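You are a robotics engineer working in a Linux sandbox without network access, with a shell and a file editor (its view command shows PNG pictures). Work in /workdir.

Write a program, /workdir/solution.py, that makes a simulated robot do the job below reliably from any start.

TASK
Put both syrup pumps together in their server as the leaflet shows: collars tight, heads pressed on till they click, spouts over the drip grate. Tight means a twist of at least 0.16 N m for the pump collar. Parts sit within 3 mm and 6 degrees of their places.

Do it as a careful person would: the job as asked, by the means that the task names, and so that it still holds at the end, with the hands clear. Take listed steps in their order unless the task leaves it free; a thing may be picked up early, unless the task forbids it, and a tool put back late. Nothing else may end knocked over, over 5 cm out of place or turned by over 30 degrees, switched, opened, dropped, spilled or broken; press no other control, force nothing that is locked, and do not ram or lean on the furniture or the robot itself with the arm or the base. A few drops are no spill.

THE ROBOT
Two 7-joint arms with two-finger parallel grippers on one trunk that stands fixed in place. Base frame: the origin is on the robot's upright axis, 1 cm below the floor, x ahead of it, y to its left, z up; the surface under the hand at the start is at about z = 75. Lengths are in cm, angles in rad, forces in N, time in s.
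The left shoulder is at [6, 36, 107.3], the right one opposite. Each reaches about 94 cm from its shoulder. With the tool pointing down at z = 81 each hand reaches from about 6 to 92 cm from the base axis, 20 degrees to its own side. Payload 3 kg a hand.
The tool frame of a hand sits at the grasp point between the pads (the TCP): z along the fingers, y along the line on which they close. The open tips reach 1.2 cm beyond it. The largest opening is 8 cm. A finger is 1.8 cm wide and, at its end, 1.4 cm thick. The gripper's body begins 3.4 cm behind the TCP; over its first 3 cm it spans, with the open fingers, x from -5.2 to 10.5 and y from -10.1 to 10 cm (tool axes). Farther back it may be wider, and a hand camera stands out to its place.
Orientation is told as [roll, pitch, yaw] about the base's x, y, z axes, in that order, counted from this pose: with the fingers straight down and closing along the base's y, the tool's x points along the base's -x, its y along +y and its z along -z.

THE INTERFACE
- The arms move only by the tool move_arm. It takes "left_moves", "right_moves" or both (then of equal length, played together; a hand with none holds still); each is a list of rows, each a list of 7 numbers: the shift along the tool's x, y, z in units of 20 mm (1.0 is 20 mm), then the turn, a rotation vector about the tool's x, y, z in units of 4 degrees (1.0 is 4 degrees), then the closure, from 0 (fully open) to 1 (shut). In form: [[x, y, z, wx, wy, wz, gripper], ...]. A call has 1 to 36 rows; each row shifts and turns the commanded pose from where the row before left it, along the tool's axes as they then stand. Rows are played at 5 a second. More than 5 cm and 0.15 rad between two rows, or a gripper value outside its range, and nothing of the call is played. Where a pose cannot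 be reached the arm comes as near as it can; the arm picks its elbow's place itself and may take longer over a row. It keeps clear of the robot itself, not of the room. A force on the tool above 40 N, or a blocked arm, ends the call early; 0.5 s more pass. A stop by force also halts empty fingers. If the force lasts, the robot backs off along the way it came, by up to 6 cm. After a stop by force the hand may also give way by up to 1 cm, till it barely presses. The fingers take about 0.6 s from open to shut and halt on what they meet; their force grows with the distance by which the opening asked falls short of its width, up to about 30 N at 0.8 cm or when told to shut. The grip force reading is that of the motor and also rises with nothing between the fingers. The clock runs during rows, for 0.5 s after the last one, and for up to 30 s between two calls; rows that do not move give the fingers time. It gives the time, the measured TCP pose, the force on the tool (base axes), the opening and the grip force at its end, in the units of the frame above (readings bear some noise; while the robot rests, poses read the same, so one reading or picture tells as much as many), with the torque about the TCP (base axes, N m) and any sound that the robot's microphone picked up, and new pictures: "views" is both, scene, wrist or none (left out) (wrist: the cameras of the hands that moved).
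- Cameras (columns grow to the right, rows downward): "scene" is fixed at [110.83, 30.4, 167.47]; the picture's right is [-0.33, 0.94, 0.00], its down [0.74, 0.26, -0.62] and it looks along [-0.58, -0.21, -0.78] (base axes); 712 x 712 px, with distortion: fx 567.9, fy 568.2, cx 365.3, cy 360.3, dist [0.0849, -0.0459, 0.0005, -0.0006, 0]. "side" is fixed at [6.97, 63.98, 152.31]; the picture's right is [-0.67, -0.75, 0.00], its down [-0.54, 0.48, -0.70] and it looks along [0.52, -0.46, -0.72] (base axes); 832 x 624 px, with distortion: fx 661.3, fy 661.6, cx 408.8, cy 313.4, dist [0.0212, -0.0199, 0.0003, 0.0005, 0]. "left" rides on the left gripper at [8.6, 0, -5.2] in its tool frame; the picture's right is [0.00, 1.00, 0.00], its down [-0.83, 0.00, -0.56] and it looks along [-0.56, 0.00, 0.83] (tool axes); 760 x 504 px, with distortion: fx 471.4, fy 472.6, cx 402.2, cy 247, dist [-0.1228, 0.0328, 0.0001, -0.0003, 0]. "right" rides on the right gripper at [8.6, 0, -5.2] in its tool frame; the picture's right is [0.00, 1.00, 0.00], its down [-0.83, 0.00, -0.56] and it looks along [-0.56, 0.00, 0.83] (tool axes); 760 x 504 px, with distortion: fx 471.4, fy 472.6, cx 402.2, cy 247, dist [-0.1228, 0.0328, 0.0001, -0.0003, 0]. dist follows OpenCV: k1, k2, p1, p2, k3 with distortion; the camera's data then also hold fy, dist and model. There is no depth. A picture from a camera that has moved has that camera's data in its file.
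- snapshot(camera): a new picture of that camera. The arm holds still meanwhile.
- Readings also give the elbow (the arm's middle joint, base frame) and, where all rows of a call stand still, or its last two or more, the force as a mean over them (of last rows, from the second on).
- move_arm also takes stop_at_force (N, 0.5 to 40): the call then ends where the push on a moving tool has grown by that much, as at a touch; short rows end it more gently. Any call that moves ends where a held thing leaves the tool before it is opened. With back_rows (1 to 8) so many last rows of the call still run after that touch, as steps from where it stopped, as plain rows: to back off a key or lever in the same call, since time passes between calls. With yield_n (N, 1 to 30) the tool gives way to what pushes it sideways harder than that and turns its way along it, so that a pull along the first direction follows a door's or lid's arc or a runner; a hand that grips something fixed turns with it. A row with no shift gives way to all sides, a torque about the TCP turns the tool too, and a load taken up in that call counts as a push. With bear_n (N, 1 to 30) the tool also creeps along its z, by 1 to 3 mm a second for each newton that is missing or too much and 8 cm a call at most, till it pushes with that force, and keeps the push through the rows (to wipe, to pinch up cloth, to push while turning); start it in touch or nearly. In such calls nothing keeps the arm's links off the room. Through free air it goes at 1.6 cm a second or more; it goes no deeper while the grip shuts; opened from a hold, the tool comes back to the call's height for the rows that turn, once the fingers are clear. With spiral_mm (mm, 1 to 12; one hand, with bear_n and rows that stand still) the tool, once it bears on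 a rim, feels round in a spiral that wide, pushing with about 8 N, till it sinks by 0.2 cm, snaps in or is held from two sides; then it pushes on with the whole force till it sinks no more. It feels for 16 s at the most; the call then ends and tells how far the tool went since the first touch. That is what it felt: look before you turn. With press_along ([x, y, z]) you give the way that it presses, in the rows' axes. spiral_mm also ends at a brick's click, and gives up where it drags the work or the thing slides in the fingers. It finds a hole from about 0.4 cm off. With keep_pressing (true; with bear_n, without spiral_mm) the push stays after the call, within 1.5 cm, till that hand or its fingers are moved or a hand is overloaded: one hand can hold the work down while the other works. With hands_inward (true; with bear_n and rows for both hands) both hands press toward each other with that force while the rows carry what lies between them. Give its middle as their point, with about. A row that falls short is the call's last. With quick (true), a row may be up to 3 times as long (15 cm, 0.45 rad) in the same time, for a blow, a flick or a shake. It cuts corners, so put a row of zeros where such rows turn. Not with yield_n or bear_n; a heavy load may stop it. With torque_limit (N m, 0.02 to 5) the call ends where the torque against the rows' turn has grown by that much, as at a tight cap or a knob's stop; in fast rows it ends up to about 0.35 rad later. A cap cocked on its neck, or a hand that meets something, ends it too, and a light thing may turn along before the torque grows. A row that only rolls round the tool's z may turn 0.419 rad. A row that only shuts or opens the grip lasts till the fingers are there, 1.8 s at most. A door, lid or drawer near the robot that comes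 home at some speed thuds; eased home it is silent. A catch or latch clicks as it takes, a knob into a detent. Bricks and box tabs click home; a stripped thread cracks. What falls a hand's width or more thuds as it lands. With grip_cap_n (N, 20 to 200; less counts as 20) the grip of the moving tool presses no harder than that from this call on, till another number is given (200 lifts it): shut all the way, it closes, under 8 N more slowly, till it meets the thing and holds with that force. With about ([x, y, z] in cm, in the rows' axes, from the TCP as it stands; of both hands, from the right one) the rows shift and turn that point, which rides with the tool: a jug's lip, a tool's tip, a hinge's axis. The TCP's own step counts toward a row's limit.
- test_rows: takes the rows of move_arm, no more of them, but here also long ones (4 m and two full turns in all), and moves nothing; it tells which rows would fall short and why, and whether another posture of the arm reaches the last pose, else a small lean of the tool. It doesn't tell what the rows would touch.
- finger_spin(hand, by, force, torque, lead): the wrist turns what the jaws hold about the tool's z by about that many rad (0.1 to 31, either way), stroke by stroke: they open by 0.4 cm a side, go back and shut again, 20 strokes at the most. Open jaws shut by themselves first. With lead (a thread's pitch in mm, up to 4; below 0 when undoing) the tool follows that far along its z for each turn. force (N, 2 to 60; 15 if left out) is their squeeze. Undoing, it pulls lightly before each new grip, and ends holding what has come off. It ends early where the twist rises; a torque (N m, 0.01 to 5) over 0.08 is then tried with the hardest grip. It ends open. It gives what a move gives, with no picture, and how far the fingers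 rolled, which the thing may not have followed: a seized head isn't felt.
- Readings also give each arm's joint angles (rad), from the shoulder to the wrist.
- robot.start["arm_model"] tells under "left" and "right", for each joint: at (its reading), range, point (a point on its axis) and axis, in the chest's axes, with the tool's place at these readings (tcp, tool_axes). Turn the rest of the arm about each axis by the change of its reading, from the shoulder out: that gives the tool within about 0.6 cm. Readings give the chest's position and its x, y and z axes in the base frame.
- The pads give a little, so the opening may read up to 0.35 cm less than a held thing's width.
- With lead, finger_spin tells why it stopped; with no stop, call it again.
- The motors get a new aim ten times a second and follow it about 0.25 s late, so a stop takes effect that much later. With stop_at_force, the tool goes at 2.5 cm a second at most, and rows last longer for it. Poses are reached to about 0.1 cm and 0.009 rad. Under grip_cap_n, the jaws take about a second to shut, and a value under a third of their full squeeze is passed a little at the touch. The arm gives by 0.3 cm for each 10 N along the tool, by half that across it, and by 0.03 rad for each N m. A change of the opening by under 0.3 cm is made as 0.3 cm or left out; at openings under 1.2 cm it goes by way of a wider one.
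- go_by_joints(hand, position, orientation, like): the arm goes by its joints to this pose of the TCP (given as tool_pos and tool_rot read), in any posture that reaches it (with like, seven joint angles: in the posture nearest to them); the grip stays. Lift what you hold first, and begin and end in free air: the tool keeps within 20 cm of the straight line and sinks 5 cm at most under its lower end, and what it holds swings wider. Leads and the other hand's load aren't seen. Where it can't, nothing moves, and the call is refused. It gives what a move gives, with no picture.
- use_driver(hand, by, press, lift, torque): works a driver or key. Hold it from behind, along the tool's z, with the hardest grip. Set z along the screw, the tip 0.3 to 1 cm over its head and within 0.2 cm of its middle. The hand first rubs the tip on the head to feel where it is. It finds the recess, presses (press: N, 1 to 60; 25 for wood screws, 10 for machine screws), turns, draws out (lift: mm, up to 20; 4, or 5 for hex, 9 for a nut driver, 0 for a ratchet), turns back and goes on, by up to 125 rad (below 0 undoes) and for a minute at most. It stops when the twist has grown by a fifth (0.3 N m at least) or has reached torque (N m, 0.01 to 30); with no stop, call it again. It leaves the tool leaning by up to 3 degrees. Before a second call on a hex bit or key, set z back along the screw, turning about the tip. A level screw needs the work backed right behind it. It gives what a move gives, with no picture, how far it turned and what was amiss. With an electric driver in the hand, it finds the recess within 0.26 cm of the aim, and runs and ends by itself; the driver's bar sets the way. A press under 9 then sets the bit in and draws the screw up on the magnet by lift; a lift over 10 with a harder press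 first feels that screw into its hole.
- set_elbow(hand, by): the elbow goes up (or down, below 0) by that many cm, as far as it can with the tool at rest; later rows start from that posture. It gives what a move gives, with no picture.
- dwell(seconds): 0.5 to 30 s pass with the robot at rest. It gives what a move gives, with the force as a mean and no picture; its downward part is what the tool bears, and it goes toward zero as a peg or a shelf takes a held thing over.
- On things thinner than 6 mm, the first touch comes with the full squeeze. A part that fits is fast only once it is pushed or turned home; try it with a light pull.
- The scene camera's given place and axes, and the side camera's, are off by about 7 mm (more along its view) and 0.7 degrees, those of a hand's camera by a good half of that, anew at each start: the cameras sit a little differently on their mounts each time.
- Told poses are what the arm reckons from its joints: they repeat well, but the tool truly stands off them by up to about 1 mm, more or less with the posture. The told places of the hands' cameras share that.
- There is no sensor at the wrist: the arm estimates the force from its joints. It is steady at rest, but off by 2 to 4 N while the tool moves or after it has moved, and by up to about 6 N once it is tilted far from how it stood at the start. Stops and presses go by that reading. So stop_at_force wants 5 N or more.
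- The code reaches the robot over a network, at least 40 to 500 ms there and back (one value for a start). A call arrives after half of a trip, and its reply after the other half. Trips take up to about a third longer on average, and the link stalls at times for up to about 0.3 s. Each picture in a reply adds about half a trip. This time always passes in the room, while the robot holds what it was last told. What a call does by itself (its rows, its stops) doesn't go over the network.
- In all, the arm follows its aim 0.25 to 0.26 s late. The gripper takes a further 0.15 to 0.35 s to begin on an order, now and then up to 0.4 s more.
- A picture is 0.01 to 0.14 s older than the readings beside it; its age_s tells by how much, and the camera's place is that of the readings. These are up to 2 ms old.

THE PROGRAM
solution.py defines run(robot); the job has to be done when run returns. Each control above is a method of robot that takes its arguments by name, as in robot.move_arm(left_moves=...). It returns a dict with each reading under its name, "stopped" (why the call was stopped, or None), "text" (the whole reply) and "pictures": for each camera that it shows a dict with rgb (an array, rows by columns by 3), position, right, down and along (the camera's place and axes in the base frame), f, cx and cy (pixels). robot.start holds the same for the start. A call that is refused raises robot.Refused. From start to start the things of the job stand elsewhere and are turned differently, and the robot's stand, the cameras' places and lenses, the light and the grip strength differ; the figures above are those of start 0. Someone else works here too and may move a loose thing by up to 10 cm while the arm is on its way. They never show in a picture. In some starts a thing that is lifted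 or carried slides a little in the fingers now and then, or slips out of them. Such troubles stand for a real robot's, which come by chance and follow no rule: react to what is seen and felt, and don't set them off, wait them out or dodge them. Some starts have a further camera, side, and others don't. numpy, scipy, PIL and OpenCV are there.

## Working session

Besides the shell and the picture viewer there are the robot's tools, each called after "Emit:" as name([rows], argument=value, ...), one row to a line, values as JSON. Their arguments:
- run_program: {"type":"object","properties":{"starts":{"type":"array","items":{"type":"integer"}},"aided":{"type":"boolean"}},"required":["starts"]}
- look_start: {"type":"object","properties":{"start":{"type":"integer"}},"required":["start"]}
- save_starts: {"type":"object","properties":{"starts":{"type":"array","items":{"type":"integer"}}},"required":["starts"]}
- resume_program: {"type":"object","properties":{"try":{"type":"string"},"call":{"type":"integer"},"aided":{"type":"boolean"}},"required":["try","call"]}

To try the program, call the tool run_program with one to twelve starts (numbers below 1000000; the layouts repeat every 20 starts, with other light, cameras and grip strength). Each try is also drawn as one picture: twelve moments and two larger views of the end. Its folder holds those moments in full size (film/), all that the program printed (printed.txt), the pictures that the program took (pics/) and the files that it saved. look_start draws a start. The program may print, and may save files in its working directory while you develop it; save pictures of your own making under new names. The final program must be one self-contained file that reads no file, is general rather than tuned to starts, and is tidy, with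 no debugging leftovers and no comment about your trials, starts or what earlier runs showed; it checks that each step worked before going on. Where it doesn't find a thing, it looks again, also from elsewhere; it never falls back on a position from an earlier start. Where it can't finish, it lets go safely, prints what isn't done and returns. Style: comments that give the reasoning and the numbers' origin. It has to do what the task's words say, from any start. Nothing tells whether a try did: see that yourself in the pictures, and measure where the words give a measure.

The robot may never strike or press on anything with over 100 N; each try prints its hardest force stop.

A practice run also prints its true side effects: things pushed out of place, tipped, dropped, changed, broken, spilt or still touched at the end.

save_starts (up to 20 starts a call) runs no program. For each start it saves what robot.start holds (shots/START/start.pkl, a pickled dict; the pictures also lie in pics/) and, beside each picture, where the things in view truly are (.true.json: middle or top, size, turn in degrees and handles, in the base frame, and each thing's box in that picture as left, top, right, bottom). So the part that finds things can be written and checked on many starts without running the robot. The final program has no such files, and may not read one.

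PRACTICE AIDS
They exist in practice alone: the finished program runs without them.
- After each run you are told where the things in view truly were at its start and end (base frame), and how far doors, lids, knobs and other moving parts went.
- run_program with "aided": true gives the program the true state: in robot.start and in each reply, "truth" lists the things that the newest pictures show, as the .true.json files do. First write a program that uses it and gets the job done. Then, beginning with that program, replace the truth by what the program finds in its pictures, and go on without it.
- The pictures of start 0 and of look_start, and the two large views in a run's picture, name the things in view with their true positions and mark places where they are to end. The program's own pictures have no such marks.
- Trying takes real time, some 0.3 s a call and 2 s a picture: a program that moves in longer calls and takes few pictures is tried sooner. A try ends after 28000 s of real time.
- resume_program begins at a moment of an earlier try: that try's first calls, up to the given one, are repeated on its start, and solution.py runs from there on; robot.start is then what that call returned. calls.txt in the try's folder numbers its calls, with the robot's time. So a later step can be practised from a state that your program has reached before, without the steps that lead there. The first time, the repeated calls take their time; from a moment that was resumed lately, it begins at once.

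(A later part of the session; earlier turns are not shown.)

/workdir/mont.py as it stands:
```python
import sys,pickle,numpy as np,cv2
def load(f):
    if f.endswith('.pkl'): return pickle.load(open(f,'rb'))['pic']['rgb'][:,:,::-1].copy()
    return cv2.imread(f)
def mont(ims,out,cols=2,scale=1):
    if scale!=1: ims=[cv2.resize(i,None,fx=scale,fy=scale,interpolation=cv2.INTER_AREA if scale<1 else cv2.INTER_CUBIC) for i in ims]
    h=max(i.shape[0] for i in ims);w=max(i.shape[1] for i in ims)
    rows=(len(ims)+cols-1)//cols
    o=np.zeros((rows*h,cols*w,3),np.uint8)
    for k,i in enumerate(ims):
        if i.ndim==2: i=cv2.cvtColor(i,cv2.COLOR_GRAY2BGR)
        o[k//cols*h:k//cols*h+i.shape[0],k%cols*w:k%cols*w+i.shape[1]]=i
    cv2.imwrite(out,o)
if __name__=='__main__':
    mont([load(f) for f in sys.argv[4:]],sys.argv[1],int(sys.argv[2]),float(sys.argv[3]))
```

Emit:
run_program(starts=[11], aided=true)

```text
start 11: the program ran to its end; ended at 209 s after 153 calls; force stops 0; side effects: none; picture: runs/012_start11/film.png
truly, at the start (base frame, cm): syrup server middle [80.5, 25.4, 80.5], turned -65.0 degrees; drip grate middle [52.4, 12.5, 75.8], turned -98.0 degrees; pump barrel middle [55.2, 56.5, 80.7], turned 11.0 degrees; valve ball middle [56.7, -12.0, 75.7], turned -101.0 degrees; pump spring middle [61.6, -23.6, 76.0], turned 180.0 degrees; pump plunger middle [52.5, -22.9, 79.3], turned 126.0 degrees; pump barrel middle [69.4, 50.7, 80.7], turned -174.0 degrees; valve ball middle [46.4, -18.3, 75.7], turned 108.0 degrees; pump spring middle [71.4, -7.2, 78.0], turned -13.0 degrees; pump plunger middle [52.9, -3.4, 79.3], turned 66.0 degrees; pump collar middle [69.2, 6.7, 76.0], turned 9.0 degrees; pump head middle [53.7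, 30.7, 76.3], turned 83.0 degrees; pump collar middle [89.1, 46.3, 76.0], turned -93.0 degrees; pump head middle [58.9, 39.2, 76.3], turned 59.0 degrees
truly, at the end (base frame, cm): syrup server middle [80.5, 25.4, 80.5], turned -65.0 degrees; drip grate middle [52.4, 12.5, 75.8], turned -98.0 degrees; pump barrel middle [55.2, 56.5, 80.7], turned 11.0 degrees; valve ball middle [56.7, -12.0, 75.7], turned -101.0 degrees; pump spring middle [61.6, -23.6, 76.0], turned 180.0 degrees; pump plunger middle [52.5, -22.9, 79.3], turned 126.0 degrees; pump barrel middle [69.4, 50.7, 80.7], turned -174.0 degrees; valve ball middle [46.4, -18.3, 75.7], turned 108.0 degrees; pump spring middle [71.4, -7.2, 78.0], turned -13.0 degrees; pump plunger middle [52.9, -3.4, 79.3], turned 66.0 degrees; pump collar middle [69.2, 6.7, 76.0], turned 9.0 degrees; pump head middle [53.7, 30.7, 76.3], turned 83.0 degrees; pump collar middle [89.1, 46.3, 76.0], turned -93.0 degrees; pump head middle [58.9, 39.2, 76.3], turned 59.0 degrees; breakfast box right side middle [46.8, -74.9, 75.1], turned to 0.0 degrees (shut 90.0, open 0.0)
truly, parts that move: breakfast box inner wall turns from 90 (shut) to 0 (open) degrees: 0 at the start, 0 to 0 on the way, 0 at the end; breakfast box right side turns from 90 (shut) to 0 (open) degrees: 0 at the start, 0 to 0 on the way, 0 at the end; breakfast box right front ear turns from 90 (shut) to 0 (open) degrees: -0 at the start, -0 to -0 on the way, -0 at the end

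left 2.2 0.72 1 [ 0.01 -0.04  0.04] 0.084 None
left 2.3 0.59 1 [ 0.03 -0.02 -0.02] 0.017 None
left 2.2 0.62 1 [-0.01  0.02 -0.01] 0.04 None
left 2.5 0.76 1 [-0.06  0.04  0.01] 0.005 None
left 2.5 0.8 1 [ 0.08 -0.01  0.  ] 0.023 None
left 3.4 1.65 1 [-0.03 -0.03  0.01] 0.062 None
left 3.0 2.58 2 [0.01 0.02 0.04] 0.007 None
left 2.6 2.58 2 [-0.03  0.03  0.04] 0.043 None
right 2.5 1.1 1 [ 0.04  0.01 -0.02] 0.058 None
right 2.2 0.72 1 [0.02 0.01 0.01] 0.05 None
right 2.9 0.59 1 [-0.03 -0.12 -0.  ] 0.002 None
right 2.3 0.62 1 [-0.02  0.02 -0.04] 0.023 None
right 2.4 0.75 1 [ 0.04 -0.03 -0.01] 0.006 None
right 2.5 0.8 1 [ 0.08  0.05 -0.04] 0.026 None
right 3.5 1.65 1 [-0.05  0.05 -0.01] 0.047 None
right 3.0 2.58 2 [-0.05 -0.03  0.05] 0.01 None
right 2.6 2.58 2 [-0.04  0.01  0.  ] 0.039 None
15 74.9
left 2.9 1.4 2 [-0.06  0.07 -0.02] 0.007 None
left 2.1 1.4 2 [-0.08  0.    0.02] 0.005 None
left 4.1 1.6 1 [-0.    0.07  0.05] 0.034 None
left 2.6 0.32 1 [-0.04  0.02  0.01] 0.03 None
left 3.5 1.71 1 [ 0.01  0.03 -0.  ] 0.009 None
left 3.7 0.94 1 [ 0.06 -0.05  0.  ] 0.228 None
left 3.5 1.63 1 [ 0.02  0.05 -0.01] 0.031 None
left 2.0 0.32 1 [-0.01  0.    0.02] 0.016 None
left 3.4 1.59 1 [ 0.01 -0.05 -0.03] 0.038 None
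left 2.7 0.82 1 [-0.02 -0.07  0.03] 0.016 None
left 3.3 1.59 1 [ 0.01 -0.01 -0.  ] 0.042 None
left 2.0 0.69 1 [-0.06  0.07  0.02] 0.014 None
left 3.4 1.62 1 [ 0.04 -0.04  0.05] 0.028 None
left 2.9 0.43 1 [-0.01  0.13  0.01] 0.007 None
left 3.6 1.74 1 [ 0.01 -0.01 -0.01] 0.04 None
left 2.1 0.58 1 [-0.01 -0.04  0.07] 0.007 None
left 2.3 0.85 1 [ 0.04 -0.07  0.05] 0.024 None
left 2.4 1.44 2 [-0.11  0.06  0.02] 0.016 None
left 2.8 1.44 2 [0.06 0.06 0.  ] 0.045 None
right 2.4 1.71 2 [ 0.05  0.02 -0.03] 0.005 None
right 2.3 1.71 2 [0.02 0.05 0.02] 0.088 None
right 3.4 1.64 1 [-0.02  0.05  0.04] 0.127 None
right 1.6 0.18 1 [ 0.01 -0.04 -0.04] 0.067 None
right 3.4 1.65 1 [ 0.03  0.04 -0.03] 0.071 None
right 2.7 0.33 1 [-0.01 -0.09 -0.05] 0.017 None
right 3.5 1.63 1 [ 0.03 -0.02 -0.01] 0.061 None
right 1.6 0.15 1 [-0.    0.05 -0.04] 0.019 None
right 3.3 1.59 1 [0.01 0.01 0.04] 0.005 None
right 1.8 0.23 1 [ 0.01 -0.04  0.  ] 0.004 None
right 3.3 1.59 1 [ 0.03 -0.01  0.  ] 0.044 None
right 2.6 0.63 1 [-0.04  0.01 -0.04] 0.023 None
right 3.4 1.59 1 [-0.03 -0.05 -0.03] 0.016 None
right 2.3 0.71 1 [-0.04  0.04 -0.04] 0.007 None
right 1.7 0.37 1 [ 0.04 -0.01 -0.01] 0.008 None
right 2.7 1.82 2 [-0.09 -0.13  0.03] 0.021 None
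right 2.4 1.82 2 [-0.1  -0.   -0.03] 0.038 None
```

```bash
cd /workdir && sed -i '/t0 = self.readings\["clock"\]/d; /print(self.hand, round(self.readings/d' src/e_arm.py && cat src/a_head.py src/b_models.py src/d_space.py src/e_arm.py dev/gather.py > solution.py
```

```text
(no output)
```

Emit:
run_program(starts=[12,13,14,15,16,17,18,19], aided=true)

```text
start 12: the program ran to its end; ended at 189 s after 156 calls; force stops 0; side effects: none; picture: runs/013_start12/film.png
truly, at the start (base frame, cm): syrup server middle [52.7, 12.0, 80.5], turned -95.0 degrees; drip grate middle [34.7, 16.0, 75.8], turned -89.0 degrees; pump barrel middle [60.0, 33.9, 80.7], turned -86.0 degrees; valve ball middle [70.8, 5.9, 75.7], turned 118.0 degrees; pump spring middle [35.8, -12.4, 77.1], turned -119.0 degrees; pump plunger middle [56.8, -30.1, 79.3], turned 168.0 degrees; pump barrel middle [74.4, 45.0, 80.7], turned 138.0 degrees; valve ball middle [51.0, -26.7, 75.7], turned -73.0 degrees; pump spring middle [68.7, -12.6, 77.1], turned -66.0 degrees; pump plunger middle [72.9, 0.4, 79.3], turned 63.0 degrees; pump collar middle [69.3, 25.1, 76.0], turned -20.0 degrees; pump head middle [39.2, 34.0, 76.2], turned -152.0 degrees; pump collar middle [62.0, 51.1, 76.0], turned -168.0 degrees; pump head middle [37.7, 52.8, 76.2], turned -172.0 degrees; drying board middle [53.8, -14.8, 75.9], turned -90.0 degrees
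truly, at the end (base frame, cm): syrup server middle [52.7, 12.0, 80.5], turned -95.0 degrees; drip grate middle [34.7, 16.0, 75.8], turned -89.0 degrees; pump barrel middle [60.0, 33.9, 80.7], turned -86.0 degrees; valve ball middle [70.8, 5.9, 75.7], turned 118.0 degrees; pump spring middle [35.8, -12.4, 77.1], turned -119.0 degrees; pump plunger middle [56.8, -30.1, 79.3], turned 168.0 degrees; pump barrel middle [74.4, 45.0, 80.7], turned 138.0 degrees; valve ball middle [51.0, -26.7, 75.7], turned -73.0 degrees; pump spring middle [68.7, -12.6, 77.1], turned -66.0 degrees; pump plunger middle [72.9, 0.4, 79.3], turned 63.0 degrees; pump collar middle [69.3, 25.1, 76.0], turned -20.0 degrees; pump head middle [39.2, 34.0, 76.2], turned -152.0 degrees; pump collar middle [62.0, 51.1, 76.0], turned -168.0 degrees; pump head middle [37.7, 52.8, 76.2], turned -172.0 degrees; breakfast box right side middle [39.6, -75.1, 75.0], turned to 0.0 degrees (shut 90.0, open 0.0); breakfast box right front ear middle [39.6, -63.3, 75.0], turned to -0.0 degrees (shut 90.0, open 0.0)
truly, parts that move: breakfast box right side turns from 90 (shut) to 0 (open) degrees: 0 at the start, 0 to 0 on the way, 0 at the end; breakfast box right front ear turns from 90 (shut) to 0 (open) degrees: -0 at the start, -0 to -0 on the way, -0 at the end; breakfast box inner wall turns from 90 (shut) to 0 (open) degrees: 0 at the start, 0 to 0 on the way, 0 at the end; breakfast box left front ear turns from 90 (shut) to 0 (open) degrees: -0 at the start, -0 to -0 on the way, -0 at the end
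16 74.9

start 13: the program ran to its end; ended at 202 s after 156 calls; force stops 0; side effects: none; picture: runs/013_start13/film.png
truly, at the start (base frame, cm): syrup server middle [46.6, 10.2, 80.2], turned -90.0 degrees; drip grate middle [27.4, 8.8, 75.5], turned -88.0 degrees; pump barrel middle [67.3, 25.5, 80.4], turned 28.0 degrees; valve ball middle [61.6, -14.5, 75.4], turned -57.0 degrees; pump spring middle [34.6, -9.0, 76.9], turned -53.0 degrees; pump plunger middle [61.9, -22.2, 79.0], turned 75.0 degrees; pump barrel middle [50.2, 38.5, 80.4], turned -56.0 degrees; valve ball middle [28.4, -23.9, 75.4], turned 155.0 degrees; pump spring middle [62.1, 0.2, 76.9], turned -123.0 degrees; pump plunger middle [28.2, -9.1, 79.0], turned 112.0 degrees; pump collar middle [54.4, 49.9, 75.7], turned -95.0 degrees; pump head middle [27.4, 31.9, 76.0], turned 6.0 degrees; pump collar middle [38.9, 32.9, 75.7], turned 63.0 degrees; pump head middle [28.9, 44.3, 76.0], turned 112.0 degrees; syrup pump leaflet middle [78.9, -15.6, 87.9], turned -90.0 degrees; drying board middle [46.5, -20.4, 75.6], turned -88.0 degrees
truly, at the end (base frame, cm): syrup server middle [46.6, 10.2, 80.2], turned -90.0 degrees; drip grate middle [27.4, 8.8, 75.5], turned -88.0 degrees; pump barrel middle [67.3, 25.5, 80.4], turned 28.0 degrees; valve ball middle [61.6, -14.5, 75.4], turned -57.0 degrees; pump spring middle [34.6, -9.0, 76.9], turned -53.0 degrees; pump plunger middle [61.9, -22.2, 79.0], turned 75.0 degrees; pump barrel middle [50.2, 38.5, 80.4], turned -56.0 degrees; valve ball middle [28.4, -23.9, 75.4], turned 155.0 degrees; pump spring middle [62.1, 0.2, 76.9], turned -123.0 degrees; pump plunger middle [28.2, -9.1, 79.0], turned 112.0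 degrees; pump collar middle [54.4, 49.9, 75.7], turned -95.0 degrees; pump head middle [27.4, 31.9, 76.0], turned 6.0 degrees; pump collar middle [38.9, 32.9, 75.7], turned 63.0 degrees; pump head middle [28.9, 44.3, 76.0], turned 112.0 degrees; breakfast box right front ear middle [33.8, -69.3, 74.8], turned to -0.0 degrees (shut 90.0, open 0.0); breakfast box right side middle [34.2, -81.1, 74.8], turned to 0.0 degrees (shut 90.0, open 0.0)
truly, parts that move: breakfast box left front ear turns from 90 (shut) to 0 (open) degrees: -0 at the start, -0 to -0 on the way, -0 at the end; breakfast box right front ear turns from 90 (shut) to 0 (open) degrees: -0 at the start, -0 to -0 on the way, -0 at the end; breakfast box right side turns from 90 (shut) to 0 (open) degrees: 0 at the start, 0 to 0 on the way, 0 at the end
16 74.6

start 14: the program ran to its end; ended at 180 s after 153 calls; force stops 0; side effects: none; picture: runs/013_start14/film.png
truly, at the start (base frame, cm): syrup server middle [54.6, 6.3, 80.4], turned -84.0 degrees; drip grate middle [38.2, 5.9, 75.7], turned -85.0 degrees; pump barrel middle [74.7, 33.7, 80.6], turned 161.0 degrees; valve ball middle [42.9, -13.1, 75.6], turned -13.0 degrees; pump spring middle [73.6, -7.3, 77.1], turned -4.0 degrees; pump plunger middle [70.7, -29.4, 79.2], turned -109.0 degrees; pump barrel middle [58.7, 45.3, 80.6], turned 26.0 degrees; valve ball middle [59.2, -32.4, 75.6], turned 13.0 degrees; pump spring middle [41.4, -8.5, 77.1], turned 147.0 degrees; pump plunger middle [69.7, 4.9, 79.2], turned -169.0 degrees; pump collar middle [42.4, 51.8, 75.9], turned -177.0 degrees; pump head middle [38.6, 27.9, 76.2], turned -43.0 degrees; pump collar middle [56.3, 34.9, 75.9], turned -84.0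 degrees; pump head middle [41.5, 40.1, 76.2], turned 92.0 degrees; drying board middle [59.0, -19.4, 75.8], turned -85.0 degrees; syrup pump leaflet middle [88.2, -9.7, 88.1], turned -81.0 degrees
truly, at the end (base frame, cm): syrup server middle [54.6, 6.3, 80.4], turned -84.0 degrees; drip grate middle [38.2, 5.9, 75.7], turned -85.0 degrees; pump barrel middle [74.7, 33.7, 80.6], turned 161.0 degrees; valve ball middle [42.9, -13.1, 75.6], turned -13.0 degrees; pump spring middle [73.6, -7.3, 77.1], turned -4.0 degrees; pump plunger middle [70.7, -29.4, 79.2], turned -109.0 degrees; pump barrel middle [58.7, 45.3, 80.6], turned 26.0 degrees; valve ball middle [59.2, -32.4, 75.6], turned 13.0 degrees; pump spring middle [41.4, -8.5, 77.1], turned 147.0 degrees; pump plunger middle [69.7, 4.9, 79.2], turned -169.0 degrees; pump collar middle [42.4, 51.8, 75.9], turned -177.0 degrees; pump head middle [38.6, 27.9, 76.2], turned -43.0 degrees; pump collar middle [56.3, 34.9, 75.9], turned -84.0 degrees; pump head middle [41.5, 40.1, 76.2], turned 92.0 degrees
truly, parts that move: breakfast box inner wall turns from 90 (shut) to 0 (open) degrees: 0 at the start, 0 to 0 on the way, 0 at the end
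16 74.8

start 15: the program ran to its end; ended at 190 s after 155 calls; force stops 0; side effects: none; picture: runs/013_start15/film.png
truly, at the start (base frame, cm): syrup server middle [58.7, 4.1, 80.3], turned -111.0 degrees; drip grate middle [35.3, 0.0, 75.6], turned -89.0 degrees; pump barrel middle [49.6, 40.4, 80.5], turned -8.0 degrees; valve ball middle [31.4, -31.9, 75.5], turned 161.0 degrees; pump spring middle [48.5, -11.6, 75.8], turned 175.0 degrees; pump plunger middle [59.8, -16.1, 79.9], turned -65.0 degrees; pump barrel middle [70.0, 25.4, 80.5], turned -79.0 degrees; valve ball middle [66.4, -14.0, 75.5], turned -127.0 degrees; pump spring middle [61.4, -35.8, 75.8], turned -172.0 degrees; pump plunger middle [37.9, -15.1, 79.1], turned 29.0 degrees; pump collar middle [52.0, 29.4, 75.8], turned 25.0 degrees; pump head middle [39.8, 29.0, 76.0], turned 74.0 degrees; pump collar middle [60.1, 30.5, 75.8], turned 166.0 degrees; pump head middle [48.8, 49.8, 76.0], turned 85.0 degrees; syrup pump leaflet middle [83.1, -22.9, 87.9], turned -98.0 degrees; drying board middle [52.1, -23.2, 75.7], turned -92.0 degrees
truly, at the end (base frame, cm): syrup server middle [52.2, 7.7, 80.3], turned -111.0 degrees; drip grate middle [35.3, 0.0, 75.6], turned -89.0 degrees; pump barrel middle [49.6, 40.4, 80.5], turned -8.0 degrees; valve ball middle [31.4, -31.9, 75.5], turned 161.0 degrees; pump spring middle [48.5, -11.6, 75.8], turned 175.0 degrees; pump plunger middle [59.8, -16.1, 79.9], turned -65.0 degrees; pump barrel middle [70.0, 25.4, 80.5], turned -79.0 degrees; pump spring middle [61.4, -35.8, 75.8], turned -172.0 degrees; pump plunger middle [37.9, -15.1, 79.1], turned 29.0 degrees; pump collar middle [52.0, 29.4, 75.8], turned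 25.0 degrees; pump head middle [39.8, 29.0, 76.0], turned 74.0 degrees; pump collar middle [60.1, 30.5, 75.8], turned 166.0 degrees; pump head middle [48.8, 49.8, 76.0], turned 85.0 degrees; breakfast box right front ear middle [34.9, -70.0, 74.8], turned to -0.0 degrees (shut 90.0, open 0.0); breakfast box right side middle [34.0, -81.7, 74.8], turned to 0.0 degrees (shut 90.0, open 0.0); breakfast box front wall middle [46.0, -70.9, 74.8], turned to -0.0 degrees (shut 90.0, open 0.0)
truly, parts that move: breakfast box right front ear turns from 90 (shut) to 0 (open) degrees: -0 at the start, -0 to -0 on the way, -0 at the end; breakfast box right side turns from 90 (shut) to 0 (open) degrees: 0 at the start, 0 to 0 on the way, 0 at the end; breakfast box inner wall turns from 90 (shut) to 0 (open) degrees: 0 at the start, 0 to 0 on the way, 0 at the end; breakfast box front wall turns from 90 (shut) to 0 (open) degrees: -0 at the start, -0 to -0 on the way, -0 at the end
16 74.7

start 16: the program ran to its end; ended at 193 s after 157 calls; force stops 0; side effects: none; picture: runs/013_start16/film.png
truly, at the start (base frame, cm): syrup server middle [53.3, -0.7, 80.3], turned -91.0 degrees; drip grate middle [33.6, -12.2, 75.6], turned 92.0 degrees; pump barrel middle [75.9, 8.7, 80.5], turned 10.0 degrees; valve ball middle [59.3, -25.9, 76.3], turned 9.0 degrees; pump spring middle [67.6, 0.0, 77.0], turned 22.0 degrees; pump plunger middle [53.1, -16.2, 79.1], turned 171.0 degrees; pump barrel middle [81.4, 23.3, 80.5], turned -174.0 degrees; valve ball middle [40.8, -30.6, 75.5], turned 37.0 degrees; pump spring middle [47.1, -45.0, 77.0], turned -54.0 degrees; pump plunger middle [44.8, -15.8, 79.1], turned -20.0 degrees; pump collar middle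 [51.7, 19.1, 75.8], turned 144.0 degrees; pump head middle [41.4, 23.7, 76.1], turned 49.0 degrees; pump collar middle [39.3, 40.4, 75.8], turned 144.0 degrees; pump head middle [60.1, 33.0, 76.1], turned 100.0 degrees; syrup pump leaflet middle [81.8, -23.4, 88.0], turned -88.0 degrees; drying board middle [54.3, -29.6, 75.7], turned -98.0 degrees
truly, at the end (base frame, cm): syrup server middle [53.3, -0.7, 80.3], turned -91.0 degrees; drip grate middle [33.6, -12.2, 75.6], turned 92.0 degrees; pump barrel middle [75.9, 8.7, 80.5], turned 10.0 degrees; valve ball middle [59.3, -25.9, 76.3], turned 9.0 degrees; pump spring middle [67.6, 0.0, 77.0], turned 22.0 degrees; pump plunger middle [53.1, -16.2, 79.1], turned 171.0 degrees; pump barrel middle [81.4, 23.3, 80.5], turned -174.0 degrees; valve ball middle [40.8, -30.6, 75.5], turned 37.0 degrees; pump spring middle [47.1, -45.0, 77.0], turned -54.0 degrees; pump plunger middle [44.8, -15.8, 79.1], turned -20.0 degrees; pump collar middle [51.7, 19.1, 75.8], turned 144.0 degrees; pump head middle [41.4, 23.7, 76.1], turned 49.0 degrees; pump collar middle [39.3, 40.4, 75.8], turned 144.0 degrees; pump head middle [60.1, 33.0, 76.1], turned 100.0 degrees; breakfast box right front ear middle [33.1, -76.4, 74.9], turned to -0.0 degrees (shut 90.0, open 0.0); applesauce cup middle [38.6, -59.2, 76.4], turned -95.0 degrees
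truly, parts that move: breakfast box wall top turns from 90 (shut) to 0 (open) degrees: -0 at the start, -0 to -0 on the way, -0 at the end; breakfast box right front ear turns from 90 (shut) to 0 (open) degrees: -0 at the start, -0 to -0 on the way, -0 at the end
16 74.7

start 17: the program ran to its end; ended at 227 s after 154 calls; force stops 0; side effects: none; picture: runs/013_start17/film.png
truly, at the start (base frame, cm): syrup server middle [56.1, 0.2, 79.2], turned -99.0 degrees; drip grate middle [33.7, -7.0, 74.5], turned 81.0 degrees; pump barrel middle [66.7, 20.2, 79.4], turned -138.0 degrees; valve ball middle [28.2, -29.6, 74.4], turned -26.0 degrees; pump spring middle [55.0, -16.6, 75.9], turned 84.0 degrees; pump plunger middle [42.5, -12.3, 74.7], turned -10.0 degrees; pump barrel middle [64.9, 35.1, 79.4], turned -123.0 degrees; valve ball middle [40.1, -9.9, 74.4], turned 69.0 degrees; pump spring middle [29.0, -25.8, 75.9], turned 1.0 degrees; pump plunger middle [63.3, -26.8, 78.0], turned 58.0 degrees; pump collar middle [43.3, 20.4, 74.7], turned 83.0 degrees; pump head middle [38.9, 33.9, 75.0], turned -179.0 degrees; pump collar middle [51.3, 25.7, 74.7], turned -165.0 degrees; pump head middle [54.5, 37.6, 75.0], turned 170.0 degrees; syrup pump leaflet middle [81.4, -23.0, 86.9], turned -91.0 degrees; drying board middle [47.0, -29.3, 74.6], turned -101.0 degrees
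truly, at the end (base frame, cm): syrup server middle [56.1, 0.2, 79.2], turned -99.0 degrees; drip grate middle [33.7, -7.0, 74.5], turned 81.0 degrees; pump barrel middle [66.7, 20.2, 79.4], turned -138.0 degrees; valve ball middle [28.2, -29.6, 74.4], turned -26.0 degrees; pump spring middle [55.0, -16.6, 75.9], turned 84.0 degrees; pump plunger middle [42.5, -12.3, 74.7], turned -10.0 degrees; pump barrel middle [64.9, 35.1, 79.4], turned -123.0 degrees; valve ball middle [40.1, -9.9, 74.4], turned 69.0 degrees; pump spring middle [29.0, -25.8, 75.9], turned 1.0 degrees; pump plunger middle [63.3, -26.8, 78.0], turned 58.0 degrees; pump collar middle [43.3, 20.4, 74.7], turned 83.0 degrees; pump head middle [38.9, 33.9, 75.0], turned -179.0 degrees; pump collar middle [51.3, 25.7, 74.7], turned -165.0 degrees; pump head middle [54.5, 37.6, 75.0], turned 170.0 degrees; breakfast box right front ear middle [30.9, -76.8, 73.8], turned to -0.0 degrees (shut 90.0, open 0.0); applesauce cup middle [36.4, -59.6, 75.3], turned -95.0 degrees
truly, parts that move: breakfast box inner wall turns from 90 (shut) to 0 (open) degrees: 0 at the start, 0 to 0 on the way, 0 at the end; breakfast box wall top turns from 90 (shut) to 0 (open) degrees: -0 at the start, -0 to -0 on the way, -0 at the end; breakfast box right front ear turns from 90 (shut) to 0 (open) degrees: -0 at the start, -0 to -0 on the way, -0 at the end
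16 73.6

start 18: the program ran to its end; ended at 201 s after 158 calls; force stops 0; side effects: none; picture: runs/013_start18/film.png
truly, at the start (base frame, cm): syrup server middle [58.0, -2.7, 80.0], turned 177.0 degrees; drip grate middle [35.7, 0.2, 75.3], turned -94.0 degrees; pump barrel middle [61.8, 14.6, 80.2], turned 71.0 degrees; valve ball middle [27.2, 1.7, 75.2], turned 22.0 degrees; pump spring middle [49.4, -21.9, 76.7], turned 36.0 degrees; pump plunger middle [56.5, -42.8, 79.6], turned 15.0 degrees; pump barrel middle [61.8, 33.9, 80.2], turned -10.0 degrees; valve ball middle [55.2, -34.9, 76.0], turned 74.0 degrees; pump spring middle [29.9, -14.4, 76.7], turned 91.0 degrees; pump plunger middle [65.1, -22.1, 78.8], turned 41.0 degrees; pump collar middle [51.8, 21.8, 75.5], turned -93.0 degrees; pump head middle [36.4, 18.0, 75.8], turned -169.0 degrees; pump collar middle [40.9, 28.5, 75.5], turned 26.0 degrees; pump head middle [75.4, 12.4, 75.8], turned 79.0 degrees; drying board middle [49.3, -34.7, 75.4], turned -91.0 degrees; syrup pump leaflet middle [78.7, -37.8, 87.7], turned -91.0 degrees
truly, at the end (base frame, cm): syrup server middle [58.0, -2.7, 80.0], turned 177.0 degrees; drip grate middle [35.7, 0.2, 75.3], turned -94.0 degrees; pump barrel middle [61.8, 14.6, 80.2], turned 71.0 degrees; valve ball middle [27.2, 1.7, 75.2], turned 22.0 degrees; pump spring middle [49.4, -21.9, 76.7], turned 36.0 degrees; pump plunger middle [56.5, -42.8, 79.6], turned 15.0 degrees; pump barrel middle [61.8, 33.9, 80.2], turned -10.0 degrees; valve ball middle [55.2, -34.9, 76.0], turned 74.0 degrees; pump spring middle [29.9, -14.4, 76.7], turned 91.0 degrees; pump plunger middle [65.1, -22.1, 78.8], turned 41.0 degrees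; pump collar middle [51.8, 21.8, 75.5], turned -93.0 degrees; pump head middle [36.4, 18.0, 75.8], turned -169.0 degrees; pump collar middle [40.9, 28.5, 75.5], turned 26.0 degrees; pump head middle [75.4, 12.4, 75.8], turned 79.0 degrees; applesauce cup middle [37.1, -63.9, 76.1], turned -94.0 degrees; breakfast box right front ear middle [31.9, -81.2, 74.6], turned to -0.0 degrees (shut 90.0, open 0.0)
truly, parts that move: breakfast box right front ear turns from 90 (shut) to 0 (open) degrees: -0 at the start, -0 to -0 on the way, -0 at the end
16 74.4

start 19: the program ran to its end; ended at 204 s after 157 calls; force stops 0; side effects: none; picture: runs/013_start19/film.png
truly, at the start (base frame, cm): syrup server middle [53.4, 11.4, 78.8], turned 175.0 degrees; drip grate middle [34.9, 6.6, 74.1], turned 93.0 degrees; pump barrel middle [64.4, 30.3, 79.0], turned -80.0 degrees; valve ball middle [35.0, -6.8, 74.0], turned -104.0 degrees; pump spring middle [36.8, -18.8, 75.4], turned -138.0 degrees; pump plunger middle [63.8, -4.1, 77.6], turned -82.0 degrees; pump barrel middle [43.2, 51.6, 79.0], turned 4.0 degrees; valve ball middle [42.3, -7.1, 74.0], turned 89.0 degrees; pump spring middle [48.9, -7.6, 75.4], turned -111.0 degrees; pump plunger middle [49.1, -18.6, 78.4], turned 107.0 degrees; pump collar middle [65.6, 48.7, 74.3], turned -159.0 degrees; pump head middle [32.6, 28.2, 74.6], turned 47.0 degrees; pump collar middle [53.0, 34.2, 74.3], turned -75.0 degrees; pump head middle [31.4, 44.3, 74.6], turned 169.0 degrees; drying board middle [51.5, -21.0, 74.2], turned -89.0 degrees; syrup pump leaflet middle [81.5, -11.5, 86.5], turned -88.0 degrees
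truly, at the end (base frame, cm): syrup server middle [53.4, 11.4, 78.8], turned 175.0 degrees; drip grate middle [34.9, 6.6, 74.1], turned 93.0 degrees; pump barrel middle [64.4, 30.3, 79.0], turned -80.0 degrees; valve ball middle [35.0, -6.8, 74.0], turned -104.0 degrees; pump spring middle [36.8, -18.8, 75.4], turned -138.0 degrees; pump plunger middle [63.8, -4.1, 77.6], turned -82.0 degrees; pump barrel middle [43.2, 51.6, 79.0], turned 4.0 degrees; valve ball middle [42.3, -7.1, 74.0], turned 89.0 degrees; pump spring middle [48.9, -7.6, 75.4], turned -111.0 degrees; pump plunger middle [49.1, -18.6, 78.4], turned 107.0 degrees; pump collar middle [65.6, 48.7, 74.3], turned -159.0 degrees; pump head middle [32.6, 28.2, 74.6], turned 47.0 degrees; pump collar middle [53.0, 34.2, 74.3], turned -75.0 degrees; pump head middle [31.4, 44.3, 74.6], turned 169.0 degrees; breakfast box right front ear middle [37.0, -66.4, 73.3], turned to -0.0 degrees (shut 90.0, open 0.0); breakfast box right side middle [37.4, -78.1, 73.3], turned to 0.0 degrees (shut 90.0, open 0.0)
truly, parts that move: breakfast box right front ear turns from 90 (shut) to 0 (open) degrees: -0 at the start, -0 to -0 on the way, -0 at the end; breakfast box right side turns from 90 (shut) to 0 (open) degrees: 0 at the start, 0 to 0 on the way, 0 at the end; breakfast box inner wall turns from 90 (shut) to 0 (open) degrees: 0 at the start, 0 to 0 on the way, 0 at the end; breakfast box left front ear turns from 90 (shut) to 0 (open) degrees: -0 at the start, -0 to -0 on the way, -0 at the end
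16 73.2
```

```bash
cd /workdir && mkdir -p data && for d in runs/01[0-3]_start*; do s=${d##*start}; cp $d/data.pkl data/$s.pkl; done; du -sh data runs; df -h . | tail -1; cat > dl.py <<'E'
import pickle,cv2,numpy as np
from mont import mont
def load(s):
    d=pickle.load(open(f'/workdir/data/{s}.pkl','rb'))
    for x in d['data']: x['pic']['rgb']=cv2.imdecode(x['pic']['rgb'],1)
    return d
E
python3 - <<'E'
from dl import *
ims=[]
for s in range(20):
    d=load(s); v=[x for x in d['data'] if x['hand']=='right' and x['tag']=='survey'][1]
    ims.append(v['pic']['rgb'][...,::-1])
mont(ims,'v/a.png',4,0.55)
print({k:v for k,v in v['pic'].items() if k!='rgb'})
E
```

```text
424M	data
1.2G	runs
/dev/vda        252G  3.2G   78G   4% /
{'position': array([ 55.95, -38.01, 122.03]), 'right': array([-1.    , -0.0013, -0.0018]), 'down': array([-0.0013,  1.    ,  0.0015]), 'along': array([ 0.0018,  0.0016, -1.    ]), 'f': 471.4, 'cx': 402.2, 'cy': 247.0, 'fy': 472.6, 'dist': array([-1.228e-01,  3.280e-02,  1.000e-04, -3.000e-04,  0.000e+00]), 'model': 'radial', 'age_s': 0.043}
```

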